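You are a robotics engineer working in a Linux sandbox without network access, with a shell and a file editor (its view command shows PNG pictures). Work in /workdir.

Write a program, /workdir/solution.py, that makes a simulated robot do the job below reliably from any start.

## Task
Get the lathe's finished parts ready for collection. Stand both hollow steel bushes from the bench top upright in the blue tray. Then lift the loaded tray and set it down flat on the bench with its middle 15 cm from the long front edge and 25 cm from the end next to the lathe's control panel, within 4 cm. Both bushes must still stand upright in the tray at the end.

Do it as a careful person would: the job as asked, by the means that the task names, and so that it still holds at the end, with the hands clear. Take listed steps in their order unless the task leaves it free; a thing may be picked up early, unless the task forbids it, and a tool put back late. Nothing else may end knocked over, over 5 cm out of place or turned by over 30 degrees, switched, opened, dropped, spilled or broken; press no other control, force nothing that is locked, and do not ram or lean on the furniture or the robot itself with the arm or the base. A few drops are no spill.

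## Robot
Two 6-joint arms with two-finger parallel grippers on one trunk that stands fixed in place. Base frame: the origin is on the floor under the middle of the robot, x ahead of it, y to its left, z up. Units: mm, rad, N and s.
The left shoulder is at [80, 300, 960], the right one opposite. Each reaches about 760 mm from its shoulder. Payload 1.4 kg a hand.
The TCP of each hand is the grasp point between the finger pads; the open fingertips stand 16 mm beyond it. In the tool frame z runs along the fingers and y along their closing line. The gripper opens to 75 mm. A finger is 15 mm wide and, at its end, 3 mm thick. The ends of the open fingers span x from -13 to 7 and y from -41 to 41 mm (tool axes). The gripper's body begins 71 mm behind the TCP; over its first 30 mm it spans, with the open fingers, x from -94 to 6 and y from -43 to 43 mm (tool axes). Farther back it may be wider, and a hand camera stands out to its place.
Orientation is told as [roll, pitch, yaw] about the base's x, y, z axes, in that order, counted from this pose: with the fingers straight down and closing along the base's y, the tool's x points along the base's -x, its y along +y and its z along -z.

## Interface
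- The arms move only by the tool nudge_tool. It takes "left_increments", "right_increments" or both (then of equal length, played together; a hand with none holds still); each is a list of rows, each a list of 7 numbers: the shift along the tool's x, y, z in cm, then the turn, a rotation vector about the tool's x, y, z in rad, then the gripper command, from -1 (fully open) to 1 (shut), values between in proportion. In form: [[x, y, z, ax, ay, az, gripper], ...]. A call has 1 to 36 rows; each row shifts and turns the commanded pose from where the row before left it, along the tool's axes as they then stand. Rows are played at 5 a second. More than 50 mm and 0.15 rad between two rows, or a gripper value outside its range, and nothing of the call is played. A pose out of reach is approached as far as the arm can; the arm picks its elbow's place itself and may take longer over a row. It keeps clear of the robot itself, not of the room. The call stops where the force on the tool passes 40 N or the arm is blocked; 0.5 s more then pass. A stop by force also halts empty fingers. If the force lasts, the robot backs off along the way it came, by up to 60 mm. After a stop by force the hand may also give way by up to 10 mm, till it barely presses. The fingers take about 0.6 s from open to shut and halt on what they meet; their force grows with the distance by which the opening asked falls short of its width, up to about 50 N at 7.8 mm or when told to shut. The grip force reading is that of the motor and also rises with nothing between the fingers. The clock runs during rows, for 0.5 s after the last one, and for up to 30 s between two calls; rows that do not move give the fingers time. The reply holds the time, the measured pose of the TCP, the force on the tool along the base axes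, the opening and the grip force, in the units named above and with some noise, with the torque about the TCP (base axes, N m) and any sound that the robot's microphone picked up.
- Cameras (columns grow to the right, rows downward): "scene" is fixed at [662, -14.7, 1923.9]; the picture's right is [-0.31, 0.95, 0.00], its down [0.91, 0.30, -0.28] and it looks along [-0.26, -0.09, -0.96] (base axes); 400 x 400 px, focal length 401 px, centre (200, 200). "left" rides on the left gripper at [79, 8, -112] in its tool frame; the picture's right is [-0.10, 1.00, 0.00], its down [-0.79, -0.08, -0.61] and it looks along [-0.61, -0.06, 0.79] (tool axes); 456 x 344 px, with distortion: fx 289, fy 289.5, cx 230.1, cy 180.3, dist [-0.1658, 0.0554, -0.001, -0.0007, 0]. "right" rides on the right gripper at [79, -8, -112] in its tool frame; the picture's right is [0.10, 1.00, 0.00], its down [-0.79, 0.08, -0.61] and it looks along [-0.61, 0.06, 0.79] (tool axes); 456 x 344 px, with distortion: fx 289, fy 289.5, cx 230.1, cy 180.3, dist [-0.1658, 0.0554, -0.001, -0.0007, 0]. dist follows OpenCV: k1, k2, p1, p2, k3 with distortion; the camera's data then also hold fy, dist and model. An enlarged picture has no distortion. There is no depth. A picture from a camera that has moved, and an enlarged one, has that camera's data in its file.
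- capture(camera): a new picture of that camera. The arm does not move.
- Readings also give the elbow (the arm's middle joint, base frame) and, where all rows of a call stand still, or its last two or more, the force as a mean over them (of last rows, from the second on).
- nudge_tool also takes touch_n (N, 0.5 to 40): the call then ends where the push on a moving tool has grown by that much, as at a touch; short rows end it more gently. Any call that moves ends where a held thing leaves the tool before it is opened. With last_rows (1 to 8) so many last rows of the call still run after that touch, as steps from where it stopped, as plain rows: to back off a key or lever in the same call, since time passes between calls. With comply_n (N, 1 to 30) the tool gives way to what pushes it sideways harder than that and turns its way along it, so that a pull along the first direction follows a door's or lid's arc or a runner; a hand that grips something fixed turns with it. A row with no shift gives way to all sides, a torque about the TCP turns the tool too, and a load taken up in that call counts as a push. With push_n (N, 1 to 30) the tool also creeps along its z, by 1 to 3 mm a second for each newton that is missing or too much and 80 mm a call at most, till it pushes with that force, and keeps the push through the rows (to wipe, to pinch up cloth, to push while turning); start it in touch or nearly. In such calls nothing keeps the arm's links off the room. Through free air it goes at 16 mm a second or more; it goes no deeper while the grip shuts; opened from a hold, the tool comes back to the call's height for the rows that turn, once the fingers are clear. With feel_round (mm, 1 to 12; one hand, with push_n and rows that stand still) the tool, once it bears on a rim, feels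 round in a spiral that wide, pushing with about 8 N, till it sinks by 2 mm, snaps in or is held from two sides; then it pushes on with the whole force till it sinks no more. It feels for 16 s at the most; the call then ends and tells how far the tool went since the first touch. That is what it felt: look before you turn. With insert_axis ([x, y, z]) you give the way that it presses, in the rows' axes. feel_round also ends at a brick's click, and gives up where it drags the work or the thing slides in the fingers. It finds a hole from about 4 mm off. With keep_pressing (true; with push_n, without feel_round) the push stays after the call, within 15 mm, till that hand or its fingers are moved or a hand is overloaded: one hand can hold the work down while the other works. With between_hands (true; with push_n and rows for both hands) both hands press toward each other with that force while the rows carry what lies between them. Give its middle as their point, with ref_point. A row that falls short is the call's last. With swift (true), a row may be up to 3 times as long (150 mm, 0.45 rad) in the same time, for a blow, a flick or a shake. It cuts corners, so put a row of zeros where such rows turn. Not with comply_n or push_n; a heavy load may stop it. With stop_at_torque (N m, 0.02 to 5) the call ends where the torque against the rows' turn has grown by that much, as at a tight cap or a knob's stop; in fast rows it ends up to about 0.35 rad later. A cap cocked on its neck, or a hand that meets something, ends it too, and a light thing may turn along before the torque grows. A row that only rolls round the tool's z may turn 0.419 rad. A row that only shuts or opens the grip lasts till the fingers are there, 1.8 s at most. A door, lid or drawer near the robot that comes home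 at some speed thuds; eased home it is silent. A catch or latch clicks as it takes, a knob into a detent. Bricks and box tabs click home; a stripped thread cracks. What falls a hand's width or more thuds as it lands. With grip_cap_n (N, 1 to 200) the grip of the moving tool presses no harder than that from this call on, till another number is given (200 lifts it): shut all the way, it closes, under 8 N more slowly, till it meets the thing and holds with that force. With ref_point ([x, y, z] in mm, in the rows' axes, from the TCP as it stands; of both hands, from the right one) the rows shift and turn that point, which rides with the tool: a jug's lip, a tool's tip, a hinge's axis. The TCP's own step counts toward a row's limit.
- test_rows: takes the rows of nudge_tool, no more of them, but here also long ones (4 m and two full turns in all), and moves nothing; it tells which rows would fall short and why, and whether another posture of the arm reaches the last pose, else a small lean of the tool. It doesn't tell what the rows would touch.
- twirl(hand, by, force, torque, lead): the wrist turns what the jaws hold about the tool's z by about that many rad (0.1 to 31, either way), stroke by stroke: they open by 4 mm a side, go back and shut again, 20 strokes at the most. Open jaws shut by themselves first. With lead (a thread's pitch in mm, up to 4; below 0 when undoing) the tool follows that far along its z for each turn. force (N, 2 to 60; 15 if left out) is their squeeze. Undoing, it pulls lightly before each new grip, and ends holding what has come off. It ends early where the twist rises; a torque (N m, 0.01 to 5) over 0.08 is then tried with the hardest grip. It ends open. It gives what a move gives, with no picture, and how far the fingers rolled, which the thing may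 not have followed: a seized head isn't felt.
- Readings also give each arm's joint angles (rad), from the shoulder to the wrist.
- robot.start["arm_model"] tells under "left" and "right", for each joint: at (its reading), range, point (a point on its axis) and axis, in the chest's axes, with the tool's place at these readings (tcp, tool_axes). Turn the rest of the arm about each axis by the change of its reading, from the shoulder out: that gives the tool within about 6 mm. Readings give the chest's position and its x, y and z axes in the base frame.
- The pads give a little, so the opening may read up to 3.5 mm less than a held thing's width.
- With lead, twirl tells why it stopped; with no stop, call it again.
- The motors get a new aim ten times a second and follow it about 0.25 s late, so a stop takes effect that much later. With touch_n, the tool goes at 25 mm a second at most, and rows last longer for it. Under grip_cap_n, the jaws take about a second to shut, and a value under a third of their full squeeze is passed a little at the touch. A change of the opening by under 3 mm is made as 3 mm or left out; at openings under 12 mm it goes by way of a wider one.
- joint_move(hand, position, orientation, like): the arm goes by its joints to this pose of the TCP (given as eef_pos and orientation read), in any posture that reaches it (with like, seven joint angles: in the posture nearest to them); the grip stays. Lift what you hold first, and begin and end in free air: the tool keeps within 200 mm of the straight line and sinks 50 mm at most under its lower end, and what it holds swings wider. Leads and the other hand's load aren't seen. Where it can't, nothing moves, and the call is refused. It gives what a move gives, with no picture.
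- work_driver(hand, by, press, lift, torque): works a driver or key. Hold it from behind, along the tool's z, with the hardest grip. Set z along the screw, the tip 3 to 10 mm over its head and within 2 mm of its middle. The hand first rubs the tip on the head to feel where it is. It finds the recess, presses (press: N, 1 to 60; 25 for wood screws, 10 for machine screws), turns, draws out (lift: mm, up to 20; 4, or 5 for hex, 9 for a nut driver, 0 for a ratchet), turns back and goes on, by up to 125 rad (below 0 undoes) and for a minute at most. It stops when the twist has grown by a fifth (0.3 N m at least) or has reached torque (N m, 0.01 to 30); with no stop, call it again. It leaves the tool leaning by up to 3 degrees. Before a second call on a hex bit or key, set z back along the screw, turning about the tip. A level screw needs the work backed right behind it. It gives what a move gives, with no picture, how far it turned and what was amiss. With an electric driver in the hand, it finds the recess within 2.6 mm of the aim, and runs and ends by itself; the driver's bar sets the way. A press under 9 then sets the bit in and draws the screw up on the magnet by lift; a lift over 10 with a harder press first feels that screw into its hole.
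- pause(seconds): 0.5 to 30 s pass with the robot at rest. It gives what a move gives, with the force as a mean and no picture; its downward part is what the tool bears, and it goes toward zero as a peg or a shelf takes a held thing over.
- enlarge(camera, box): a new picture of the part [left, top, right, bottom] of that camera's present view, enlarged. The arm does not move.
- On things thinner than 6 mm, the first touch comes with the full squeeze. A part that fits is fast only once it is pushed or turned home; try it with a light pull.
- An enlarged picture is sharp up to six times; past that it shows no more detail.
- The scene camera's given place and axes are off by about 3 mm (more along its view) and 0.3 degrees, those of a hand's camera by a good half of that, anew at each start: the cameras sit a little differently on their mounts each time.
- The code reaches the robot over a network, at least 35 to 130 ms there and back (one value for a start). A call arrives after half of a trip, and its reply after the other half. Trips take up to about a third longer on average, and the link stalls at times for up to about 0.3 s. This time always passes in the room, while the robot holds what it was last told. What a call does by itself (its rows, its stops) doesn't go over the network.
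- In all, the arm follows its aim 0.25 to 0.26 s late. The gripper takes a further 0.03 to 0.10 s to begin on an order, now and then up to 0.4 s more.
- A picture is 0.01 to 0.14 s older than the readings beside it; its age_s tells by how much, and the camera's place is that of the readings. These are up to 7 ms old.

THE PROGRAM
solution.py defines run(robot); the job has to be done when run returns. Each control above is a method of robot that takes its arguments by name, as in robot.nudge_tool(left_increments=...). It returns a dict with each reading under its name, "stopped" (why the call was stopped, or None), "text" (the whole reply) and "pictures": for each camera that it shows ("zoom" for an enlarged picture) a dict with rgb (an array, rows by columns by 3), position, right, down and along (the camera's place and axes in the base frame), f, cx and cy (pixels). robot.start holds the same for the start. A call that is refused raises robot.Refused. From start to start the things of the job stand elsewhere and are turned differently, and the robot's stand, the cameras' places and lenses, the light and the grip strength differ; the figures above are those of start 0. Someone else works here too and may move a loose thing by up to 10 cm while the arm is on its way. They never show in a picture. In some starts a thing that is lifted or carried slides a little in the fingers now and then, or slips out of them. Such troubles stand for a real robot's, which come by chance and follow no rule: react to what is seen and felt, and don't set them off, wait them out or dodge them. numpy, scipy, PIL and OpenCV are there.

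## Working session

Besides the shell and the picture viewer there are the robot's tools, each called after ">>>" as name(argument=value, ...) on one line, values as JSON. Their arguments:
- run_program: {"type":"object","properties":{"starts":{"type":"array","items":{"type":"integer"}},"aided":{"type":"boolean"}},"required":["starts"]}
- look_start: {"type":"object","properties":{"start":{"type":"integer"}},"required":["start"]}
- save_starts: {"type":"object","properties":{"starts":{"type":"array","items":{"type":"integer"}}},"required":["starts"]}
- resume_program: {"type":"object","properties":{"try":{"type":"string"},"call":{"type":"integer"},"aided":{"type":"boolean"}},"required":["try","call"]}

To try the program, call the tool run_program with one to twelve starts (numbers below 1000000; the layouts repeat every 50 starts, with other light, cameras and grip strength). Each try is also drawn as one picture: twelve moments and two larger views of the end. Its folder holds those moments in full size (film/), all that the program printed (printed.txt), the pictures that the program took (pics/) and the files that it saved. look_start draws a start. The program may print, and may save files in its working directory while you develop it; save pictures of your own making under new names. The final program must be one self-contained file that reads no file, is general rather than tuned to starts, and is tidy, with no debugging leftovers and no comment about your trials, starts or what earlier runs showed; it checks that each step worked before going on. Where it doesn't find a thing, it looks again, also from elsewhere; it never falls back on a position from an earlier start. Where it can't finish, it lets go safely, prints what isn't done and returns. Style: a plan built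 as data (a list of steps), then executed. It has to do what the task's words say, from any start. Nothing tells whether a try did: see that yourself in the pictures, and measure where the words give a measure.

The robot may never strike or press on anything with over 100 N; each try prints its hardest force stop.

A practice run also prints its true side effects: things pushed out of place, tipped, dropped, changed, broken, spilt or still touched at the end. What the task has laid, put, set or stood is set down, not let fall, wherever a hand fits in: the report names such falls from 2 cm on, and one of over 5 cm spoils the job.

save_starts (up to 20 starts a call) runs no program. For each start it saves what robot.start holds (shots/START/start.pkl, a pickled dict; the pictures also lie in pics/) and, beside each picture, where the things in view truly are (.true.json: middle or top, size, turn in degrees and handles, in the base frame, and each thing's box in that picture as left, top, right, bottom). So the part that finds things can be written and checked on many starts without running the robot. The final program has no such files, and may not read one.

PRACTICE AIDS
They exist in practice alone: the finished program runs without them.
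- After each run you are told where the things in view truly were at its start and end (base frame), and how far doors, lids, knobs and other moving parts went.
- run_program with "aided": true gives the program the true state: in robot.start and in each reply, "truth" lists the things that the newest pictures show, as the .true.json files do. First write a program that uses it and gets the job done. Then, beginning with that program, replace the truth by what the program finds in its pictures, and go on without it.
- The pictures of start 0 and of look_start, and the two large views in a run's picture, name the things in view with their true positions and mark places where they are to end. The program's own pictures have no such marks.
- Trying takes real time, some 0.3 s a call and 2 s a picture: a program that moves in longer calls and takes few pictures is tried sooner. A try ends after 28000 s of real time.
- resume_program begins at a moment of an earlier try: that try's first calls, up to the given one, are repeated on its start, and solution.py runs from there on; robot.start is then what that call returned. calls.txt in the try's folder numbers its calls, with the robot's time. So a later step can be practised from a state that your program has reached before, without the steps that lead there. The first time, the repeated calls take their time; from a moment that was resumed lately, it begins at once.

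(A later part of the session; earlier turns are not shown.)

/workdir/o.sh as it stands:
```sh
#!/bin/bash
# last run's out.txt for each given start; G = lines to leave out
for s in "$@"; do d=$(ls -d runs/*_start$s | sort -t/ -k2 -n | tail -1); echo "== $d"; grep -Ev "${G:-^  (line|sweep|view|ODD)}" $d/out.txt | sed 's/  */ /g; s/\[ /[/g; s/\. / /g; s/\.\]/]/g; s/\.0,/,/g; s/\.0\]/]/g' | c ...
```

>>> run_program(starts=[824,825,826,827,828,829,830,831,832,833,834,835])

```text
start 824: the program ran to its end; ended at 149 s after 129 calls; force stops 0; side effects: none; picture: runs/054_start824/film.png
truly, at the start (base frame, mm): turned bush middle [446.0, -365.0, 900.0], turned 170.0 degrees; finished parts tray top [490.0, -104.0, 882.0], turned -90.0 degrees; coolant-wet bush middle [730.0, 49.0, 900.0], turned 98.0 degrees; finished parts tray middle [490.0, -104.0, 894.0], turned -90.0 degrees; inspection bench top [690.0, -360.0, 880.0], turned -90.0 degrees; batch card middle [650.0, -620.0, 881.0], turned -86.0 degrees; steel blank middle [432.0, -880.0, 914.0], turned -90.0 degrees; parts scale middle [730.0, -440.0, 889.0], turned -90.0 degrees; blank tray middle [470.0, -960.0, 894.0], turned -90.0 degrees
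truly, at the end (base frame, mm): turned bush middle [448.0, 128.0, 904.0], turned 168.0 degrees; finished parts tray top [475.0, 196.0, 882.0], turned -90.0 degrees; coolant-wet bush middle [444.0, 265.0, 904.0], turned 127.0 degrees; finished parts tray middle [475.0, 196.0, 894.0], turned -90.0 degrees; inspection bench top [690.0, -360.0, 880.0], turned -90.0 degrees; steel blank middle [432.0, -880.0, 914.0], turned -90.0 degrees
truly, parts that move: comparator plunger slides from 0 (shut) to 7 (open) mm: -0 at the start, -0 to -0 on the way, -0 at the end; calliper sliding jaw slides from 0 (shut) to 150 (open) mm: -0 at the start, -0 to -0 on the way, -0 at the end; parts scale tare button slides from 0 (shut) to 2 (open) mm: -0 at the start, -0 to -0 on the way, -0 at the end
Trouble: the bush is no longer where it was
Done.

start 825: the program ran to its end; ended at 201 s after 179 calls; force stops 0; side effects: none; picture: runs/054_start825/film.png
truly, at the start (base frame, mm): turned bush middle [547.0, -249.0, 900.0], turned -80.0 degrees; finished parts tray top [446.0, -10.0, 882.0], turned -90.0 degrees; coolant-wet bush middle [684.0, 152.0, 900.0], turned -176.0 degrees; finished parts tray middle [446.0, -10.0, 894.0], turned -90.0 degrees; inspection bench top [740.0, -310.0, 880.0], turned -90.0 degrees; hex key set middle [616.0, -160.0, 894.0], turned -75.0 degrees; parts scale tare button middle [694.0, -445.0, 899.0], slid to -0.0 (shut 0.0, open 2.0); marker pen middle [616.0, -30.0, 889.0], turned -20.0 degrees
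truly, at the end (base frame, mm): turned bush middle [501.0, 170.0, 904.0], turned -92.0 degrees; finished parts tray top [525.0, 239.0, 882.0], turned -84.0 degrees; coolant-wet bush middle [483.0, 295.0, 904.0], turned -145.0 degrees; finished parts tray middle [525.0, 239.0, 894.0], turned -84.0 degrees; inspection bench top [740.0, -310.0, 880.0], turned -90.0 degrees
truly, parts that move: parts scale tare button slides from 0 (shut) to 2 (open) mm: -0 at the start, -0 to -0 on the way, -0 at the end; comparator plunger slides from 0 (shut) to 7 (open) mm: -0 at the start, -0 to -0 on the way, -0 at the end
Trouble: stopped in row 1 (right hand): the held thing left the tool; the commanded pose is now the measured one
Done.

start 826: the program ran to its end; ended at 236 s after 180 calls; force stops 0; side effects: none; picture: runs/054_start826/film.png
truly, at the start (base frame, mm): turned bush middle [595.0, -297.0, 900.0], turned 5.0 degrees; finished parts tray top [490.0, -7.0, 882.0], turned -90.0 degrees; coolant-wet bush middle [768.0, 126.0, 900.0], turned -122.0 degrees; finished parts tray middle [490.0, -7.0, 894.0], turned -90.0 degrees; inspection bench top [690.0, -360.0, 880.0], turned -90.0 degrees; hex key set middle [660.0, -157.0, 894.0], turned -75.0 degrees; parts scale tare button middle [644.0, -495.0, 899.0], slid to -0.0 (shut 0.0, open 2.0); parts scale middle [730.0, -440.0, 889.0], turned -90.0 degrees
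truly, at the end (base frame, mm): turned bush middle [446.0, 125.0, 904.0], turned -1.0 degrees; finished parts tray top [477.0, 190.0, 882.0], turned -89.0 degrees; coolant-wet bush middle [452.0, 254.0, 904.0], turned -108.0 degrees; finished parts tray middle [477.0, 190.0, 894.0], turned -89.0 degrees; inspection bench top [690.0, -360.0, 880.0], turned -90.0 degrees; steel blank middle [432.0, -880.0, 914.0], turned -90.0 degrees
truly, parts that move: parts scale tare button slides from 0 (shut) to 2 (open) mm: -0 at the start, -0 to -0 on the way, -0 at the end; comparator plunger slides from 0 (shut) to 7 (open) mm: -0 at the start, -0 to -0 on the way, -0 at the end; calliper sliding jaw slides from 0 (shut) to 150 (open) mm: -0 at the start, -0 to -0 on the way, -0 at the end
Done.

start 827: the program ran to its end; ended at 145 s after 127 calls; force stops 0; side effects: none; picture: runs/054_start827/film.png
truly, at the start (base frame, mm): turned bush middle [512.0, -329.0, 900.0], turned -6.0 degrees; finished parts tray top [415.0, -89.0, 882.0], turned 105.0 degrees; coolant-wet bush middle [644.0, 169.0, 900.0], turned 47.0 degrees; finished parts tray middle [415.0, -89.0, 894.0], turned 105.0 degrees; inspection bench top [690.0, -360.0, 880.0], turned -90.0 degrees; hex key set middle [611.0, -210.0, 894.0], turned -75.0 degrees; marker pen middle [611.0, -80.0, 889.0], turned -20.0 degrees; parts scale middle [730.0, -440.0, 889.0], turned -90.0 degrees
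truly, at the end (base frame, mm): turned bush middle [449.0, 146.0, 904.0], turned -17.0 degrees; finished parts tray top [481.0, 214.0, 882.0], turned 92.0 degrees; coolant-wet bush middle [444.0, 276.0, 904.0], turned 60.0 degrees; finished parts tray middle [481.0, 214.0, 894.0], turned 92.0 degrees; inspection bench top [690.0, -360.0, 880.0], turned -90.0 degrees; steel blank middle [432.0, -880.0, 914.0], turned -90.0 degrees
truly, parts that move: comparator plunger slides from 0 (shut) to 7 (open) mm: -0 at the start, -0 to -0 on the way, -0 at the end; parts scale tare button slides from 0 (shut) to 2 (open) mm: -0 at the start, -0 to -0 on the way, -0 at the end
Done.

start 828: the program ran to its end; ended at 133 s after 120 calls; force stops 0; side effects: none; picture: runs/054_start828/film.png
truly, at the start (base frame, mm): turned bush middle [491.0, -368.0, 900.0], turned 152.0 degrees; finished parts tray top [422.0, -62.0, 882.0], turned 63.0 degrees; coolant-wet bush middle [581.0, 132.0, 900.0], turned -48.0 degrees; finished parts tray middle [422.0, -62.0, 894.0], turned 63.0 degrees; inspection bench top [640.0, -360.0, 880.0], turned -90.0 degrees; parts scale tare button middle [594.0, -495.0, 899.0], slid to -0.0 (shut 0.0, open 2.0); hex key set middle [690.0, -210.0, 894.0], turned -75.0 degrees; parts scale middle [680.0, -440.0, 889.0], turned -90.0 degrees; marker pen middle [690.0, -80.0, 889.0], turned -20.0 degrees; comparator plunger middle [793.0, -220.0, 1023.0], slid to -0.0 (shut 0.0, open 7.0); batch card middle [600.0, -620.0, 881.0], turned -86.0 degrees; length comparator middle [820.0, -220.0, 985.0], turned -90.0 degrees
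truly, at the end (base frame, mm): turned bush middle [392.0, 124.0, 904.0], turned -171.0 degrees; finished parts tray top [428.0, 188.0, 882.0], turned 88.0 degrees; coolant-wet bush middle [401.0, 259.0, 904.0], turned -23.0 degrees; finished parts tray middle [428.0, 188.0, 894.0], turned 88.0 degrees; inspection bench top [640.0, -360.0, 880.0], turned -90.0 degrees; steel blank middle [382.0, -880.0, 914.0], turned -90.0 degrees
truly, parts that move: parts scale tare button slides from 0 (shut) to 2 (open) mm: -0 at the start, -0 to -0 on the way, -0 at the end; comparator plunger slides from 0 (shut) to 7 (open) mm: -0 at the start, -0 to -0 on the way, -0 at the end
Done.

start 829: the program ran to its end; ended at 284 s after 215 calls; force stops 0; side effects: none; picture: runs/054_start829/film.png
truly, at the start (base frame, mm): turned bush middle [651.0, -273.0, 900.0], turned 151.0 degrees; finished parts tray top [566.0, -90.0, 882.0], turned 92.0 degrees; coolant-wet bush middle [761.0, 174.0, 900.0], turned 83.0 degrees; finished parts tray middle [566.0, -90.0, 894.0], turned 92.0 degrees; inspection bench top [690.0, -360.0, 880.0], turned -90.0 degrees; hex key set middle [737.0, -210.0, 894.0], turned -75.0 degrees; parts scale middle [730.0, -440.0, 889.0], turned -90.0 degrees
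truly, at the end (base frame, mm): turned bush middle [463.0, 273.0, 904.0], turned 148.0 degrees; finished parts tray top [483.0, 203.0, 882.0], turned 84.0 degrees; coolant-wet bush middle [452.0, 133.0, 904.0], turned 52.0 degrees; finished parts tray middle [483.0, 203.0, 894.0], turned 84.0 degrees; inspection bench top [690.0, -360.0, 880.0], turned -90.0 degrees; steel blank middle [432.0, -880.0, 914.0], turned -90.0 degrees
truly, parts that move: comparator plunger slides from 0 (shut) to 7 (open) mm: -0 at the start, -0 to -0 on the way, -0 at the end; calliper sliding jaw slides from 0 (shut) to 150 (open) mm: -0 at the start, -0 to -0 on the way, -0 at the end; parts scale tare button slides from 0 (shut) to 2 (open) mm: -0 at the start, -0 to -0 on the way, -0 at the end
Done.

start 830: the program ran to its end; ended at 195 s after 156 calls; force stops 0; side effects: none; picture: runs/054_start830/film.png
truly, at the start (base frame, mm): turned bush middle [380.0, -223.0, 900.0], turned 0.0 degrees; finished parts tray top [490.0, -64.0, 882.0], turned -90.0 degrees; coolant-wet bush middle [739.0, 79.0, 900.0], turned 159.0 degrees; finished parts tray middle [490.0, -64.0, 894.0], turned -90.0 degrees; inspection bench top [690.0, -410.0, 880.0], turned -90.0 degrees; hex key set middle [660.0, -214.0, 894.0], turned -75.0 degrees; marker pen middle [660.0, -84.0, 889.0], turned -20.0 degrees
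truly, at the end (base frame, mm): turned bush middle [441.0, 89.0, 904.0], turned -32.0 degrees; finished parts tray top [474.0, 155.0, 882.0], turned -90.0 degrees; coolant-wet bush middle [440.0, 215.0, 904.0], turned -170.0 degrees; finished parts tray middle [474.0, 155.0, 894.0], turned -90.0 degrees; inspection bench top [690.0, -410.0, 880.0], turned -90.0 degrees
truly, parts that move: calliper sliding jaw slides from 0 (shut) to 150 (open) mm: -0 at the start, -0 to -0 on the way, -0 at the end
Done.

start 831: the program ran to its end; ended at 704 s after 422 calls; force stops 0; side effects: none; picture: runs/054_start831/film.png
truly, at the start (base frame, mm): turned bush middle [411.0, -210.0, 900.0], turned 123.0 degrees; finished parts tray top [504.0, -10.0, 882.0], turned -90.0 degrees; coolant-wet bush middle [812.0, 129.0, 900.0], turned 95.0 degrees; finished parts tray middle [504.0, -10.0, 894.0], turned -90.0 degrees; inspection bench top [740.0, -310.0, 880.0], turned -90.0 degrees; hex key set middle [674.0, -160.0, 894.0], turned -75.0 degrees
truly, at the end (base frame, mm): turned bush middle [475.0, -77.0, 904.0], turned 134.0 degrees; finished parts tray top [504.0, -10.0, 882.0], turned -90.0 degrees; coolant-wet bush middle [812.0, 129.0, 900.0], turned 95.0 degrees; finished parts tray middle [504.0, -10.0, 894.0], turned -90.0 degrees; inspection bench top [740.0, -310.0, 880.0], turned -90.0 degrees
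truly, parts that move: comparator plunger slides from 0 (shut) to 7 (open) mm: -0 at the start, -0 to -0 on the way, -0 at the end; calliper sliding jaw slides from 0 (shut) to 150 (open) mm: -0 at the start, -0 to -0 on the way, -0 at the end; parts scale tare button slides from 0 (shut) to 2 (open) mm: -0 at the start, -0 to -0 on the way, -0 at the end
Trouble: the bush did not follow the finger
Trouble: the bush did not follow the finger
Trouble: the bush did not follow the finger
Trouble: the bush did not follow the finger
Trouble: the bush did not follow the finger
Trouble: the bush did not follow the finger
Trouble: the bush did not follow the finger
Trouble: the bush did not follow the finger
Trouble: the bush did not follow the finger
Trouble: the bush did not follow the finger
Trouble: the bush is no longer where it was
Trouble: the bush did not follow the finger
Trouble: the bush did not follow the finger
Trouble: the bush did not follow the finger
Trouble: the bush did not follow the finger
Trouble: the bush did not follow the finger
Trouble: the bush did not follow the finger
Trouble: the bush did not follow the finger
Trouble: the bush did not follow the finger
Trouble: the bush did not follow the finger
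Trouble: the bush did not follow the finger
Not done: stand the second bush in the tray; lift the loaded tray to its place

start 832: the program ran to its end; ended at 199 s after 161 calls; force stops 0; side effects: none; picture: runs/054_start832/film.png
truly, at the start (base frame, mm): turned bush middle [476.0, -254.0, 900.0], turned -32.0 degrees; finished parts tray top [501.0, 28.0, 882.0], turned -103.0 degrees; coolant-wet bush middle [782.0, 182.0, 900.0], turned 64.0 degrees; finished parts tray middle [501.0, 28.0, 894.0], turned -103.0 degrees; inspection bench top [740.0, -310.0, 880.0], turned -90.0 degrees; parts scale tare button middle [694.0, -445.0, 899.0], slid to -0.0 (shut 0.0, open 2.0); hex key set middle [710.0, -128.0, 894.0], turned -75.0 degrees
truly, at the end (base frame, mm): turned bush middle [501.0, 179.0, 904.0], turned -43.0 degrees; finished parts tray top [526.0, 247.0, 882.0], turned -84.0 degrees; coolant-wet bush middle [489.0, 306.0, 904.0], turned 84.0 degrees; finished parts tray middle [526.0, 247.0, 894.0], turned -84.0 degrees; inspection bench top [740.0, -310.0, 880.0], turned -90.0 degrees
truly, parts that move: parts scale tare button slides from 0 (shut) to 2 (open) mm: -0 at the start, -0 to -0 on the way, -0 at the end; comparator plunger slides from 0 (shut) to 7 (open) mm: -0 at the start, -0 to -0 on the way, -0 at the end
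Done.

start 833: the program ran to its end; ended at 170 s after 142 calls; force stops 0; side effects: none; picture: runs/054_start833/film.png
truly, at the start (base frame, mm): turned bush middle [473.0, -315.0, 900.0], turned -110.0 degrees; finished parts tray top [469.0, -101.0, 882.0], turned -98.0 degrees; coolant-wet bush middle [715.0, 109.0, 900.0], turned -78.0 degrees; finished parts tray middle [469.0, -101.0, 894.0], turned -98.0 degrees; inspection bench top [690.0, -410.0, 880.0], turned -90.0 degrees; hex key set middle [699.0, -260.0, 894.0], turned -75.0 degrees; marker pen middle [699.0, -130.0, 889.0], turned -20.0 degrees
truly, at the end (base frame, mm): turned bush middle [442.0, 89.0, 904.0], turned -116.0 degrees; finished parts tray top [474.0, 155.0, 882.0], turned -87.0 degrees; coolant-wet bush middle [441.0, 222.0, 904.0], turned -51.0 degrees; finished parts tray middle [474.0, 155.0, 894.0], turned -87.0 degrees; inspection bench top [690.0, -410.0, 880.0], turned -90.0 degrees
truly, parts that move: comparator plunger slides from 0 (shut) to 7 (open) mm: -0 at the start, -0 to -0 on the way, -0 at the end; calliper sliding jaw slides from 0 (shut) to 150 (open) mm: -0 at the start, -0 to -0 on the way, -0 at the end; parts scale tare button slides from 0 (shut) to 2 (open) mm: -0 at the start, -0 to -0 on the way, -0 at the end
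Done.

start 834: the program ran to its end; ended at 141 s after 128 calls; force stops 0; side effects: none; picture: runs/054_start834/film.png
truly, at the start (base frame, mm): turned bush middle [631.0, -232.0, 900.0], turned 178.0 degrees; finished parts tray top [489.0, -27.0, 882.0], turned -112.0 degrees; coolant-wet bush middle [695.0, 257.0, 900.0], turned 68.0 degrees; finished parts tray middle [489.0, -27.0, 894.0], turned -112.0 degrees; inspection bench top [740.0, -310.0, 880.0], turned -90.0 degrees; parts scale tare button middle [694.0, -445.0, 899.0], slid to -0.0 (shut 0.0, open 2.0); hex key set middle [710.0, -189.0, 894.0], turned -75.0 degrees
truly, at the end (base frame, mm): turned bush middle [497.0, 179.0, 904.0], turned 169.0 degrees; finished parts tray top [522.0, 247.0, 882.0], turned -83.0 degrees; coolant-wet bush middle [484.0, 311.0, 904.0], turned 88.0 degrees; finished parts tray middle [522.0, 247.0, 894.0], turned -83.0 degrees; inspection bench top [740.0, -310.0, 880.0], turned -90.0 degrees
truly, parts that move: parts scale tare button slides from 0 (shut) to 2 (open) mm: -0 at the start, -0 to -0 on the way, -0 at the end; comparator plunger slides from 0 (shut) to 7 (open) mm: -0 at the start, -0 to -0 on the way, -0 at the end
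Done.

start 835: the program ran to its end; ended at 201 s after 165 calls; force stops 0; side effects: none; picture: runs/054_start835/film.png
truly, at the start (base frame, mm): turned bush middle [567.0, -311.0, 900.0], turned 136.0 degrees; finished parts tray top [487.0, -115.0, 882.0], turned 133.0 degrees; coolant-wet bush middle [674.0, 73.0, 900.0], turned -95.0 degrees; finished parts tray middle [487.0, -115.0, 894.0], turned 133.0 degrees; inspection bench top [740.0, -410.0, 880.0], turned -90.0 degrees
truly, at the end (base frame, mm): turned bush middle [501.0, 79.0, 904.0], turned 156.0 degrees; finished parts tray top [535.0, 153.0, 882.0], turned 94.0 degrees; coolant-wet bush middle [491.0, 212.0, 904.0], turned 147.0 degrees; finished parts tray middle [535.0, 153.0, 894.0], turned 94.0 degrees; inspection bench top [740.0, -410.0, 880.0], turned -90.0 degrees
truly, parts that move: parts scale tare button slides from 0 (shut) to 2 (open) mm: -0 at the start, -0 to -0 on the way, -0 at the end; comparator plunger slides from 0 (shut) to 7 (open) mm: -0 at the start, -0 to -0 on the way, -0 at the end
Trouble: the bush is no longer where it was
Trouble: stopped in row 1 (left hand): the held thing left the tool; the commanded pose is now the measured one
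Done.
```

```bash
cd /workdir && for s in 531 681; do G='^  (sweep|view|ODD|tray|bush|goal|front|end)' ./o.sh $s | head -32; done; G='^  (sweep|view|ODD|tray|bush|goal|front|end|line|sight|learn)' ./o.sh 531 | grep -E "PULL|SHOT" | sed -n 4,18p
```

```text
== runs/048_start531
STEP find the tray's place on the bench
STEP stand the first bush in the tray
PLAN [('right', array([410.1, -214.8, 900 ]), 'cost 2.1 lean 38')] | carry 35.9 left [0 83.5 23.4]
 sight bush [8.7 6.2 -26.6] [-0.6 4.9 0 ] 0.41 T=[812, 129, 900] y95.0 t0 z[880, 920]
 learn left [-10.8 -9.1 24.3] [0.6 -1.9 0 ]
 line left [762.2 149.1 971.6] miss [2.1 1.9 -5 ] [-0.3 0.4 -0.1] trim [0 0 0] [0 0 0] q3 1.15
 line left [762.2 149.1 971.6] miss [-0.4 0.6 1.1] [-0.3 0.1 -0 ] trim [2.1 1.9 -5 ] [0 0 0] q3 1.13
 sight bush [7.1 -4.3 -3.1] [-2.6 0.6 0 ] 0.36 T=[812, 129, 900] y95.0 t0 z[880, 920]
 learn left [-18.7 -7.8 27.7] [1.7 -1.9 -0 ]
 line left [774.9 146.2 961.6] miss [-1.6 -0.9 -1.9] [-0.3 0.6 -0.1] trim [2.1 1.9 -5 ] [0 0 0] q3 0.92
 sight bush [1.6 -1 1.2] [-2.6 1.7 0 ] 0.35 T=[812, 129, 900] y95.0 t0 z[880, 920]
 learn left [-21 -8.5 26.4] [2.8 -2.3 -0 ]
PULL r 775 cost 155.5 beyond -10 lean 82 [-15.6 3.6 -0 ] open 30 [0.2 1.4 0.6 -0.3 1.3 -1.6]
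 line left [793 141.8 954.1] miss [-2.6 0.1 -1.6] [-0.2 0.5 -0 ] trim [2.1 1.9 -5 ] [0 0 0] q3 0.53
 line left [793 141.8 926.1] miss [-2.9 0.4 -11.1] [0.1 1.1 -0 ] trim [2.1 1.9 -5 ] [0 0 0] q3 0.53
 SHOT tip [810.1 134.2 935.2] F [6.6, -1.7, 0.1] T=[812, 129, 900] y95.0 t0 z[880, 920]
 line left [777.4 145.5 926.1] miss [-1.9 -0.1 4.5] [-0.2 -0.2 -0.1] trim [2.1 1.9 -5 ] [0 0 0] q3 0.82
 SHOT tip [793.4 138.4 919.3] F [-0.2, 0.6, -0.6] T=[812, 129, 900] y95.0 t0 z[880, 920]
 line left [777.4 145.5 986.1] miss [-1.5 -0.8 22.3] [-0.5 -1.3 -0.2] trim [2.1 1.9 -5 ] [0 0 0] q3 0.81
 pulled [0 0 0] 0.67
TROUBLE the bush did not follow the finger
STEP stand the first bush in the tray
PLAN [('right', array([410.1, -214.8, 900 ]), 'cost 2.1 lean 38')] | carry 35.9 left [0 83.5 23.4]
 sight bush [12.8 2.3 -25.1] [1.1 -0.6 0 ] 0.40 T=[812, 129, 900] y95.0 t0 z[880, 920]
 learn left [-11.6 -4.4 25.4] [-0.5 0.1 0 ]
 line left [756.6 125.1 971.6] miss [1.8 1.2 -2.7] [0.1 -0.3 -0.1] trim [0 0 0] [0 0 0] q3 1.15
 sight bush [4 3.2 -0 ] [0.9 2.3 -0 ] 0.37 T=[812, 129, 900] y95.0 t0 z[880, 920]
 learn left [-16 -8.3 24.4] [-0.6 -0.9 -0 ]
 line left [769.3 122.1 961.6] miss [1.1 2.7 -6.9] [0.3 0.7 -0.2] trim [0 0 0] [0 0 0] q3 0.97
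 line left [769.3 122.1 961.6] miss [-0.3 -1.2 3.1] [0.2 0.1 -0.3] trim [1.1 2.7 -6.9] [0 0 0] q3 0.96
 sight bush [3.1 0.3 -0.3] [-1.1 0.3 0 ] 0.41 T=[812, 129, 900] y95.0 t0 z[880, 920]
== runs/048_start681
STEP find the tray's place on the bench
STEP stand the first bush in the tray
PLAN [('right', array([411.6, -208.5, 900 ]), 'cost 2.1 lean 38')] | carry 35.8 left [0 83.5 23.4]
 sight bush [11.4 -2 -27.5] [1.4 0 -0 ] 0.41 T=[812, 129, 900] y95.0 t0 z[880, 920]
 learn left [-11.8 0.3 27.4] [-0.6 -0.1 0 ]
 line left [754.8 130.7 957.8] miss [1.5 -0.5 -2.5] [0.4 -0.5 0.2] trim [0 0 0] [0 0 0] q3 1.15
 sight bush [6.3 3 -0.1] [-1.4 1.1 0 ] 0.40 T=[812, 129, 900] y95.0 t0 z[880, 920]
 learn left [-17.5 -4.8 27 ] [0.1 -0.4 -0 ]
 line left [767.5 127.9 947.8] miss [1.5 2.9 -7 ] [0.1 0.6 0.1] trim [0 0 0] [0 0 0] q3 0.97
 line left [767.5 127.9 947.8] miss [0.8 0.4 0.6] [0.1 0 0.1] trim [1.5 2.9 -7 ] [0 0 0] q3 0.96
 sight bush [2.3 0.3 1 ] [-0.3 0 0 ] 0.42 T=[812, 129, 900] y95.0 t0 z[880, 920]
 learn left [-19.6 -5.8 26 ] [0.2 -0.4 -0 ]
PULL r 773 cost 125.1 beyond -6 lean 84 [-15.6 3.5 -0 ] open 0 [0.2 1.5 0.6 -0.4 1.8 1.6]
 line left [790.8 122.6 938.7] miss [-1.1 -0.3 9.6] [-0.2 -1.3 -0 ] trim [1.5 2.9 -7 ] [0 0 0] q3 0.56
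 line left [790.8 122.6 938.7] miss [1.1 -1 7.2] [0 -0.6 -0 ] trim [0.3 2.6 2.6] [0 0 0] q3 0.62
 line left [790.8 122.6 938.7] miss [-0 -0.6 9.2] [-0.2 -1.3 -0 ] trim [1.4 1.7 9.7] [0 0 0] q3 0.59
 line left [790.8 122.6 938.7] miss [-0.7 0.6 -6 ] [0 -0.7 0.1] trim [1.4 1.1 18.9] [0 0 0] q3 0.59
 line left [790.8 122.6 910.7] miss [-1.7 0.4 -29.8] [0.3 0.5 0.1] trim [1.4 1.1 18.9] [0 0 0] q3 0.57
 SHOT tip [808.4 122.4 938.9] F [-4.4, 0.5, 1.6] T=[812, 129, 900] y95.0 t0 z[880, 920]
 line left [775.2 126.1 910.7] miss [-2.7 0.3 -16.7] [0.2 0.1 0.1] trim [1.4 1.1 18.9] [0 0 0] q3 0.82
 SHOT tip [793.8 126 925.7] F [9, -1.7, -1.6] T=[812, 129, 900] y95.0 t0 z[880, 920]
 line left [775.2 126.1 970.7] miss [-1.8 -0.4 -2.2] [-0.1 -1.2 -0 ] trim [1.4 1.1 18.9] [0 0 0] q3 0.84
 pulled [-0.1 0 0 ] 0.68
TROUBLE the bush did not follow the finger
STEP stand the first bush in the tray
PLAN [('right', array([411.6, -208.5, 900 ]), 'cost 2.1 lean 38')] | carry 35.8 left [0 83.5 23.4]
 sight bush [13.5 -7.2 -31 ] [-1.1 5.4 0 ] 0.43 T=[812, 129, 900] y95.0 t0 z[880, 920]
 learn left [-18.3 2.9 28.4] [0.9 -2 0 ]
 line left [760.4 155.6 957.8] miss [-0 -3.9 -6.1] [0 0.4 -0.2] trim [0 0 0] [0 0 0] q3 1.07
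 line left [760.4 155.6 957.8] miss [-0.2 0.5 -0 ] [-0.1 -0 0 ] trim [-0 -3.9 -6.1] [0 0 0] q3 1.06
 sight bush [-2.8 3.8 4.8] [0.6 2.3 -0 ] 0.39 T=[812, 129, 900] y95.0 t0 z[880, 920]
PULL r 775 cost 132.6 beyond -7 lean 82 [-15.6 3.6 -0 ] open 30 [0.2 1.4 0.6 -0.3 1.8 1.6]
 SHOT tip [807.5 118.4 938.8] F [1.1, -0.2, 0] T=[812, 129, 900] y95.0 t0 z[880, 920]
 SHOT tip [790.9 121.8 919.8] F [8.7, -1.9, -2] T=[812, 129, 900] y95.0 t0 z[880, 920]
PULL r 775 cost 148.1 beyond -9 lean 84 [-15.6 3.6 -0 ] open 0 [0.2 1.5 0.6 -0.3 1.3 -1.6]
 SHOT tip [810.3 136.6 922.4] F [-2.2, 0.8, 3.2] T=[812, 129, 900] y95.0 t0 z[880, 920]
 SHOT tip [797.1 140.2 926.2] F [7.2, -2.5, 1] T=[812, 129, 900] y95.0 t0 z[880, 920]
PULL r 775 cost 134.9 beyond -9 lean 80 [-15.6 3.6 -0 ] open 0 [0.2 1.4 0.6 -0.2 1.8 1.6]
 SHOT tip [806.4 117.9 918.6] F [-4.6, 0.8, 2.2] T=[812, 129, 900] y95.0 t0 z[880, 920]
 SHOT tip [792.9 121.3 922.3] F [8.1, -2.2, -0.2] T=[812, 129, 900] y95.0 t0 z[880, 920]
PULL r 775 cost 137.2 beyond -9 lean 80 [-15.6 3.6 -0 ] open 0 [0.2 1.4 0.6 -0.2 1.8 1.6]
 SHOT tip [803.6 118.1 918.9] F [-0.4, 0.4, 0.1] T=[812, 129, 900] y95.0 t0 z[880, 920]
 SHOT tip [790.1 121.2 919.6] F [7.5, -2, -1] T=[812, 129, 900] y95.0 t0 z[880, 920]
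PULL r 775 cost 120.6 beyond -4 lean 84 [-15.6 3.6 -0 ] open 30 [0.2 1.4 0.6 -0.3 1.3 -1.6]
 SHOT tip [814.4 132.2 928.6] F [-2.9, 0.5, 1.4] T=[812, 129, 900] y95.0 t0 z[880, 920]
 SHOT tip [798.9 136.5 921.5] F [1.8, -0.3, -0.4] T=[812, 129, 900] y95.0 t0 z[880, 920]
```

>>> run_program(starts=[836,837,838,839,840,841,842])

```text
start 836: the program ran to its end; ended at 163 s after 139 calls; force stops 0; side effects: none; picture: runs/055_start836/film.png
truly, at the start (base frame, mm): turned bush middle [463.0, -189.0, 900.0], turned -127.0 degrees; finished parts tray top [446.0, -2.0, 882.0], turned 92.0 degrees; coolant-wet bush middle [596.0, 184.0, 900.0], turned -62.0 degrees; finished parts tray middle [446.0, -2.0, 894.0], turned 92.0 degrees; inspection bench top [740.0, -310.0, 880.0], turned -90.0 degrees; hex key set middle [651.0, -160.0, 894.0], turned -75.0 degrees; parts scale tare button middle [694.0, -445.0, 899.0], slid to -0.0 (shut 0.0, open 2.0); marker pen middle [651.0, -30.0, 889.0], turned -20.0 degrees
truly, at the end (base frame, mm): turned bush middle [505.0, 167.0, 904.0], turned -147.0 degrees; finished parts tray top [525.0, 239.0, 882.0], turned 98.0 degrees; coolant-wet bush middle [486.0, 302.0, 904.0], turned -25.0 degrees; finished parts tray middle [525.0, 239.0, 894.0], turned 98.0 degrees; inspection bench top [740.0, -310.0, 880.0], turned -90.0 degrees; steel blank middle [482.0, -830.0, 914.0], turned -90.0 degrees
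truly, parts that move: parts scale tare button slides from 0 (shut) to 2 (open) mm: -0 at the start, -0 to -0 on the way, -0 at the end; comparator plunger slides from 0 (shut) to 7 (open) mm: -0 at the start, -0 to -0 on the way, -0 at the end
Trouble: stopped in row 5 (left hand): the held thing left the tool; the commanded pose is now the measured one
Done.

start 837: the program ran to its end; ended at 146 s after 134 calls; force stops 0; side effects: none; picture: runs/055_start837/film.png
truly, at the start (base frame, mm): turned bush middle [553.0, -301.0, 900.0], turned 97.0 degrees; finished parts tray top [502.0, -87.0, 882.0], turned 73.0 degrees; coolant-wet bush middle [675.0, 116.0, 900.0], turned -174.0 degrees; finished parts tray middle [502.0, -87.0, 894.0], turned 73.0 degrees; inspection bench top [690.0, -360.0, 880.0], turned -90.0 degrees; parts scale tare button middle [644.0, -495.0, 899.0], slid to -0.0 (shut 0.0, open 2.0); hex key set middle [711.0, -210.0, 894.0], turned -75.0 degrees; parts scale middle [730.0, -440.0, 889.0], turned -90.0 degrees
truly, at the end (base frame, mm): turned bush middle [446.0, 126.0, 904.0], turned 93.0 degrees; finished parts tray top [478.0, 199.0, 882.0], turned 93.0 degrees; coolant-wet bush middle [438.0, 264.0, 904.0], turned -143.0 degrees; finished parts tray middle [478.0, 199.0, 894.0], turned 93.0 degrees; inspection bench top [690.0, -360.0, 880.0], turned -90.0 degrees; steel blank middle [432.0, -880.0, 914.0], turned -90.0 degrees
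truly, parts that move: parts scale tare button slides from 0 (shut) to 2 (open) mm: -0 at the start, -0 to -0 on the way, -0 at the end; comparator plunger slides from 0 (shut) to 7 (open) mm: -0 at the start, -0 to -0 on the way, -0 at the end; calliper sliding jaw slides from 0 (shut) to 150 (open) mm: -0 at the start, -0 to -0 on the way, -0 at the end
Trouble: the bush is no longer where it was
Done.

start 838: the program ran to its end; ended at 172 s after 149 calls; force stops 0; side effects: none; picture: runs/055_start838/film.png
truly, at the start (base frame, mm): turned bush middle [543.0, -202.0, 900.0], turned 81.0 degrees; finished parts tray top [458.0, 106.0, 882.0], turned -76.0 degrees; coolant-wet bush middle [740.0, 284.0, 900.0], turned -142.0 degrees; finished parts tray middle [458.0, 106.0, 894.0], turned -76.0 degrees; inspection bench top [690.0, -160.0, 880.0], turned -90.0 degrees; batch card middle [650.0, -420.0, 881.0], turned -86.0 degrees; steel blank middle [432.0, -680.0, 914.0], turned -90.0 degrees; marker pen middle [660.0, 93.0, 889.0], turned -20.0 degrees; parts scale middle [730.0, -240.0, 889.0], turned -90.0 degrees; steel blank middle [508.0, -680.0, 914.0], turned -90.0 degrees; hex key set middle [660.0, -37.0, 894.0], turned -75.0 degrees
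truly, at the end (base frame, mm): turned bush middle [483.0, 319.0, 904.0], turned 81.0 degrees; finished parts tray top [479.0, 390.0, 882.0], turned -66.0 degrees; coolant-wet bush middle [423.0, 441.0, 904.0], turned -104.0 degrees; finished parts tray middle [479.0, 390.0, 894.0], turned -66.0 degrees; inspection bench top [690.0, -160.0, 880.0], turned -90.0 degrees; steel blank middle [432.0, -680.0, 914.0], turned -90.0 degrees; steel blank middle [432.0, -760.0, 914.0], turned -90.0 degrees; steel blank middle [508.0, -680.0, 914.0], turned -90.0 degrees; blank tray middle [470.0, -760.0, 894.0], turned -90.0 degrees; steel blank middle [432.0, -840.0, 914.0], turned -90.0 degrees; steel blank middle [508.0, -760.0, 914.0], turned -90.0 degrees
truly, parts that move: comparator plunger slides from 0 (shut) to 7 (open) mm: -0 at the start, -0 to -0 on the way, -0 at the end; calliper sliding jaw slides from 0 (shut) to 150 (open) mm: -0 at the start, -0 to -0 on the way, -0 at the end; parts scale tare button slides from 0 (shut) to 2 (open) mm: -0 at the start, -0 to -0 on the way, -0 at the end
Done.

start 839: the program ran to its end; ended at 602 s after 532 calls; force stops 0; side effects: bush tipped; turned bush was let fall 3 cm into its place; picture: runs/055_start839/film.png
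truly, at the start (base frame, mm): turned bush middle [834.0, -219.0, 900.0], turned 57.0 degrees; finished parts tray top [614.0, -107.0, 882.0], turned -45.0 degrees; coolant-wet bush middle [701.0, 225.0, 900.0], turned 40.0 degrees; finished parts tray middle [614.0, -107.0, 894.0], turned -45.0 degrees; inspection bench top [1025.0, -120.0, 880.0], turned -45.0 degrees
truly, at the end (base frame, mm): turned bush middle [712.0, -249.0, 898.0], turned 41.0 degrees; finished parts tray top [609.0, -105.0, 882.0], turned -46.0 degrees; coolant-wet bush middle [546.0, -89.0, 904.0], turned -47.0 degrees; finished parts tray middle [609.0, -105.0, 894.0], turned -46.0 degrees; inspection bench top [1025.0, -120.0, 880.0], turned -45.0 degrees
truly, parts that move: parts scale tare button slides from 0 (shut) to 2 (open) mm: -0 at the start, -0 to -0 on the way, -0 at the end; comparator plunger slides from 0 (shut) to 7 (open) mm: -0 at the start, -0 to -0 on the way, -0 at the end; calliper sliding jaw slides from 0 (shut) to 150 (open) mm: -0 at the start, -0 to -0 on the way, -0 at the end
Trouble: the bush is no longer where it was
Trouble: stopped in row 1 (right hand): the held thing left the tool; the commanded pose is now the measured one
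Trouble: a bush is out of reach
Trouble: a bush is out of reach
Trouble: a bush is out of reach
Trouble: a bush is out of reach
Trouble: a bush is out of reach
Trouble: a bush is out of reach
Trouble: a bush is out of reach
Trouble: a bush is out of reach
Trouble: a bush is out of reach
Trouble: a bush is out of reach
Trouble: a bush is out of reach
Trouble: a bush is out of reach
Trouble: a bush is out of reach
Trouble: a bush is out of reach
Trouble: a bush is out of reach
Trouble: a bush is out of reach
Trouble: a bush is out of reach
Trouble: a bush is out of reach
Trouble: a bush is out of reach
Not done: stand the second bush in the tray; lift the loaded tray to its place

start 840: the program ran to its end; ended at 185 s after 169 calls; force stops 0; side effects: none; picture: runs/055_start840/film.png
truly, at the start (base frame, mm): turned bush middle [509.0, -226.0, 900.0], turned -145.0 degrees; finished parts tray top [458.0, -10.0, 882.0], turned -90.0 degrees; coolant-wet bush middle [699.0, 201.0, 900.0], turned -39.0 degrees; finished parts tray middle [458.0, -10.0, 894.0], turned -90.0 degrees; inspection bench top [690.0, -310.0, 880.0], turned -90.0 degrees; hex key set middle [628.0, -160.0, 894.0], turned -75.0 degrees; marker pen middle [628.0, -30.0, 889.0], turned -20.0 degrees; parts scale middle [730.0, -390.0, 889.0], turned -90.0 degrees; batch card middle [650.0, -570.0, 881.0], turned -86.0 degrees
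truly, at the end (base frame, mm): turned bush middle [460.0, 178.0, 904.0], turned -154.0 degrees; finished parts tray top [480.0, 249.0, 882.0], turned -85.0 degrees; coolant-wet bush middle [445.0, 317.0, 904.0], turned -6.0 degrees; finished parts tray middle [480.0, 249.0, 894.0], turned -85.0 degrees; inspection bench top [690.0, -310.0, 880.0], turned -90.0 degrees; steel blank middle [432.0, -830.0, 914.0], turned -90.0 degrees; steel blank middle [508.0, -830.0, 914.0], turned -90.0 degrees
truly, parts that move: comparator plunger slides from 0 (shut) to 7 (open) mm: -0 at the start, -0 to -0 on the way, -0 at the end; parts scale tare button slides from 0 (shut) to 2 (open) mm: -0 at the start, -0 to -0 on the way, -0 at the end; calliper sliding jaw slides from 0 (shut) to 150 (open) mm: -0 at the start, -0 to -0 on the way, -0 at the end
Trouble: stopped in row 3 (left hand): the held thing left the tool; the commanded pose is now the measured one
Trouble: stopped in row 3 (left hand): the held thing left the tool; the commanded pose is now the measured one
Done.

start 841: the program ran to its end; ended at 245 s after 184 calls; force stops 0; side effects: none; picture: runs/055_start841/film.png
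truly, at the start (base frame, mm): turned bush middle [435.0, -349.0, 900.0], turned -17.0 degrees; finished parts tray top [465.0, -174.0, 882.0], turned -85.0 degrees; coolant-wet bush middle [745.0, 42.0, 900.0], turned -77.0 degrees; finished parts tray middle [465.0, -174.0, 894.0], turned -85.0 degrees; batch card middle [650.0, -720.0, 881.0], turned -86.0 degrees; parts scale middle [730.0, -540.0, 889.0], turned -90.0 degrees
truly, at the end (base frame, mm): turned bush middle [451.0, 33.0, 904.0], turned 42.0 degrees; finished parts tray top [477.0, 105.0, 882.0], turned -89.0 degrees; coolant-wet bush middle [441.0, 172.0, 904.0], turned -56.0 degrees; finished parts tray middle [477.0, 105.0, 894.0], turned -89.0 degrees
truly, parts that move: parts scale tare button slides from 0 (shut) to 2 (open) mm: -0 at the start, -0 to -0 on the way, -0 at the end; comparator plunger slides from 0 (shut) to 7 (open) mm: -0 at the start, -0 to -0 on the way, -0 at the end
Done.

start 842: the program ran to its end; ended at 138 s after 123 calls; force stops 0; side effects: none; picture: runs/055_start842/film.png
truly, at the start (base frame, mm): turned bush middle [591.0, -246.0, 900.0], turned 90.0 degrees; finished parts tray top [562.0, -42.0, 882.0], turned -85.0 degrees; coolant-wet bush middle [657.0, 201.0, 900.0], turned -169.0 degrees; finished parts tray middle [562.0, -42.0, 894.0], turned -85.0 degrees
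truly, at the end (base frame, mm): turned bush middle [502.0, 132.0, 904.0], turned 78.0 degrees; finished parts tray top [527.0, 198.0, 882.0], turned -86.0 degrees; coolant-wet bush middle [490.0, 265.0, 904.0], turned -141.0 degrees; finished parts tray middle [527.0, 198.0, 894.0], turned -86.0 degrees
truly, parts that move: comparator plunger slides from 0 (shut) to 7 (open) mm: -0 at the start, -0 to -0 on the way, -0 at the end
Done.
```

>>> run_program(starts=[843,844,845,846,847,848,849])

```text
start 843: the program ran to its end; ended at 368 s after 270 calls; force stops 0; side effects: none; picture: runs/056_start843/film.png
truly, at the start (base frame, mm): turned bush middle [558.0, -225.0, 900.0], turned 107.0 degrees; finished parts tray top [584.0, -10.0, 882.0], turned -90.0 degrees; coolant-wet bush middle [824.0, 163.0, 900.0], turned -162.0 degrees; finished parts tray middle [584.0, -10.0, 894.0], turned -90.0 degrees; inspection bench top [840.0, -310.0, 880.0], turned -90.0 degrees; hex key set middle [754.0, -160.0, 894.0], turned -75.0 degrees; marker pen middle [754.0, -30.0, 889.0], turned -20.0 degrees
truly, at the end (base frame, mm): turned bush middle [634.0, 180.0, 904.0], turned 104.0 degrees; finished parts tray top [634.0, 254.0, 882.0], turned -70.0 degrees; coolant-wet bush middle [580.0, 306.0, 904.0], turned -119.0 degrees; finished parts tray middle [634.0, 254.0, 894.0], turned -70.0 degrees; inspection bench top [840.0, -310.0, 880.0], turned -90.0 degrees
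truly, parts that move: comparator plunger slides from 0 (shut) to 7 (open) mm: -0 at the start, -0 to -0 on the way, -0 at the end; calliper sliding jaw slides from 0 (shut) to 150 (open) mm: -0 at the start, -0 to -0 on the way, -0 at the end; parts scale tare button slides from 0 (shut) to 2 (open) mm: -0 at the start, -0 to -0 on the way, -0 at the end
Done.

start 844: the program ran to its end; ended at 213 s after 170 calls; force stops 0; side effects: none; picture: runs/056_start844/film.png
truly, at the start (base frame, mm): turned bush middle [482.0, -344.0, 900.0], turned 138.0 degrees; finished parts tray top [433.0, -60.0, 882.0], turned -90.0 degrees; coolant-wet bush middle [676.0, 151.0, 900.0], turned 2.0 degrees; finished parts tray middle [433.0, -60.0, 894.0], turned -90.0 degrees; inspection bench top [690.0, -360.0, 880.0], turned -90.0 degrees; batch card middle [650.0, -620.0, 881.0], turned -86.0 degrees; hex key set middle [603.0, -210.0, 894.0], turned -75.0 degrees
truly, at the end (base frame, mm): turned bush middle [449.0, 126.0, 904.0], turned 137.0 degrees; finished parts tray top [478.0, 189.0, 882.0], turned -90.0 degrees; coolant-wet bush middle [454.0, 259.0, 904.0], turned 20.0 degrees; finished parts tray middle [478.0, 189.0, 894.0], turned -90.0 degrees; inspection bench top [690.0, -360.0, 880.0], turned -90.0 degrees; steel blank middle [432.0, -880.0, 914.0], turned -90.0 degrees
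truly, parts that move: parts scale tare button slides from 0 (shut) to 2 (open) mm: -0 at the start, -0 to -0 on the way, -0 at the end; calliper sliding jaw slides from 0 (shut) to 150 (open) mm: -0 at the start, -0 to -0 on the way, -0 at the end
Trouble: the bush is no longer where it was
Done.

start 845: the program ran to its end; ended at 145 s after 139 calls; force stops 0; side effects: none; picture: runs/056_start845/film.png
truly, at the start (base frame, mm): turned bush middle [506.0, -314.0, 900.0], turned -169.0 degrees; finished parts tray top [453.0, -110.0, 882.0], turned -90.0 degrees; coolant-wet bush middle [667.0, 152.0, 900.0], turned -126.0 degrees; finished parts tray middle [453.0, -110.0, 894.0], turned -90.0 degrees; inspection bench top [740.0, -410.0, 880.0], turned -90.0 degrees; hex key set middle [623.0, -260.0, 894.0], turned -75.0 degrees; marker pen middle [623.0, -130.0, 889.0], turned -20.0 degrees
truly, at the end (base frame, mm): turned bush middle [499.0, 75.0, 904.0], turned -144.0 degrees; finished parts tray top [528.0, 146.0, 882.0], turned -90.0 degrees; coolant-wet bush middle [498.0, 212.0, 904.0], turned -88.0 degrees; finished parts tray middle [528.0, 146.0, 894.0], turned -90.0 degrees; inspection bench top [740.0, -410.0, 880.0], turned -90.0 degrees
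truly, parts that move: parts scale tare button slides from 0 (shut) to 2 (open) mm: -0 at the start, -0 to -0 on the way, -0 at the end
Trouble: the bush is no longer where it was
Done.

start 846: the program ran to its end; ended at 140 s after 132 calls; force stops 0; side effects: none; picture: runs/056_start846/film.png
truly, at the start (base frame, mm): turned bush middle [400.0, -228.0, 900.0], turned -20.0 degrees; finished parts tray top [423.0, 40.0, 882.0], turned -90.0 degrees; coolant-wet bush middle [655.0, 192.0, 900.0], turned -70.0 degrees; finished parts tray middle [423.0, 40.0, 894.0], turned -90.0 degrees; inspection bench top [690.0, -260.0, 880.0], turned -90.0 degrees; hex key set middle [593.0, -110.0, 894.0], turned -75.0 degrees; parts scale tare button middle [644.0, -395.0, 899.0], slid to -0.0 (shut 0.0, open 2.0); marker pen middle [593.0, 20.0, 889.0], turned -20.0 degrees; batch card middle [650.0, -520.0, 881.0], turned -86.0 degrees; parts scale middle [730.0, -340.0, 889.0], turned -90.0 degrees
truly, at the end (base frame, mm): turned bush middle [447.0, 224.0, 904.0], turned -34.0 degrees; finished parts tray top [476.0, 294.0, 882.0], turned -85.0 degrees; coolant-wet bush middle [433.0, 358.0, 904.0], turned -41.0 degrees; finished parts tray middle [476.0, 294.0, 894.0], turned -85.0 degrees; inspection bench top [690.0, -260.0, 880.0], turned -90.0 degrees; steel blank middle [432.0, -780.0, 914.0], turned -90.0 degrees; steel blank middle [508.0, -780.0, 914.0], turned -90.0 degrees; steel blank middle [432.0, -860.0, 914.0], turned -90.0 degrees
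truly, parts that move: parts scale tare button slides from 0 (shut) to 2 (open) mm: -0 at the start, -0 to -0 on the way, -0 at the end; comparator plunger slides from 0 (shut) to 7 (open) mm: -0 at the start, -0 to -0 on the way, -0 at the end
Trouble: the bush is no longer where it was
Done.

start 847: the program ran to its end; ended at 128 s after 126 calls; force stops 0; side effects: none; picture: runs/056_start847/film.png
truly, at the start (base frame, mm): turned bush middle [459.0, -351.0, 900.0], turned -114.0 degrees; finished parts tray top [397.0, -160.0, 882.0], turned -90.0 degrees; coolant-wet bush middle [595.0, -19.0, 900.0], turned -159.0 degrees; finished parts tray middle [397.0, -160.0, 894.0], turned -90.0 degrees; inspection bench top [690.0, -460.0, 880.0], turned -90.0 degrees; hex key set middle [567.0, -310.0, 894.0], turned -75.0 degrees; marker pen middle [567.0, -180.0, 889.0], turned -20.0 degrees
truly, at the end (base frame, mm): turned bush middle [458.0, 41.0, 904.0], turned -110.0 degrees; finished parts tray top [485.0, 108.0, 882.0], turned -90.0 degrees; coolant-wet bush middle [457.0, 185.0, 904.0], turned -156.0 degrees; finished parts tray middle [485.0, 108.0, 894.0], turned -90.0 degrees; inspection bench top [690.0, -460.0, 880.0], turned -90.0 degrees
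truly, parts that move: comparator plunger slides from 0 (shut) to 7 (open) mm: -0 at the start, -0 to -0 on the way, -0 at the end
Done.

start 848: the program ran to its end; ended at 124 s after 121 calls; force stops 0; side effects: none; picture: runs/056_start848/film.png
truly, at the start (base frame, mm): turned bush middle [480.0, -368.0, 900.0], turned 63.0 degrees; finished parts tray top [442.0, -60.0, 882.0], turned -90.0 degrees; coolant-wet bush middle [597.0, 39.0, 900.0], turned -111.0 degrees; finished parts tray middle [442.0, -60.0, 894.0], turned -90.0 degrees; inspection bench top [740.0, -360.0, 880.0], turned -90.0 degrees; parts scale tare button middle [694.0, -495.0, 899.0], slid to -0.0 (shut 0.0, open 2.0); batch card middle [700.0, -620.0, 881.0], turned -86.0 degrees
truly, at the end (base frame, mm): turned bush middle [496.0, 132.0, 904.0], turned 73.0 degrees; finished parts tray top [526.0, 200.0, 882.0], turned -89.0 degrees; coolant-wet bush middle [495.0, 268.0, 904.0], turned -69.0 degrees; finished parts tray middle [526.0, 200.0, 894.0], turned -89.0 degrees; inspection bench top [740.0, -360.0, 880.0], turned -90.0 degrees
truly, parts that move: parts scale tare button slides from 0 (shut) to 2 (open) mm: -0 at the start, -0 to -0 on the way, -0 at the end; comparator plunger slides from 0 (shut) to 7 (open) mm: -0 at the start, -0 to -0 on the way, -0 at the end
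Done.

start 849: the program ran to its end; ended at 131 s after 127 calls; force stops 0; side effects: none; picture: runs/056_start849/film.png
truly, at the start (base frame, mm): turned bush middle [390.0, -271.0, 900.0], turned 2.0 degrees; finished parts tray top [402.0, -34.0, 882.0], turned 88.0 degrees; coolant-wet bush middle [564.0, 89.0, 900.0], turned -75.0 degrees; finished parts tray middle [402.0, -34.0, 894.0], turned 88.0 degrees; inspection bench top [690.0, -310.0, 880.0], turned -90.0 degrees; marker pen middle [596.0, -30.0, 889.0], turned -20.0 degrees; hex key set middle [596.0, -160.0, 894.0], turned -75.0 degrees
truly, at the end (base frame, mm): turned bush middle [453.0, 178.0, 904.0], turned 66.0 degrees; finished parts tray top [478.0, 240.0, 882.0], turned 92.0 degrees; coolant-wet bush middle [440.0, 305.0, 904.0], turned -37.0 degrees; finished parts tray middle [478.0, 240.0, 894.0], turned 92.0 degrees; inspection bench top [690.0, -310.0, 880.0], turned -90.0 degrees; steel blank middle [432.0, -830.0, 914.0], turned -90.0 degrees
truly, parts that move: comparator plunger slides from 0 (shut) to 7 (open) mm: -0 at the start, -0 to -0 on the way, -0 at the end; parts scale tare button slides from 0 (shut) to 2 (open) mm: -0 at the start, -0 to -0 on the way, -0 at the end
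Trouble: the bush is no longer where it was
Done.
```

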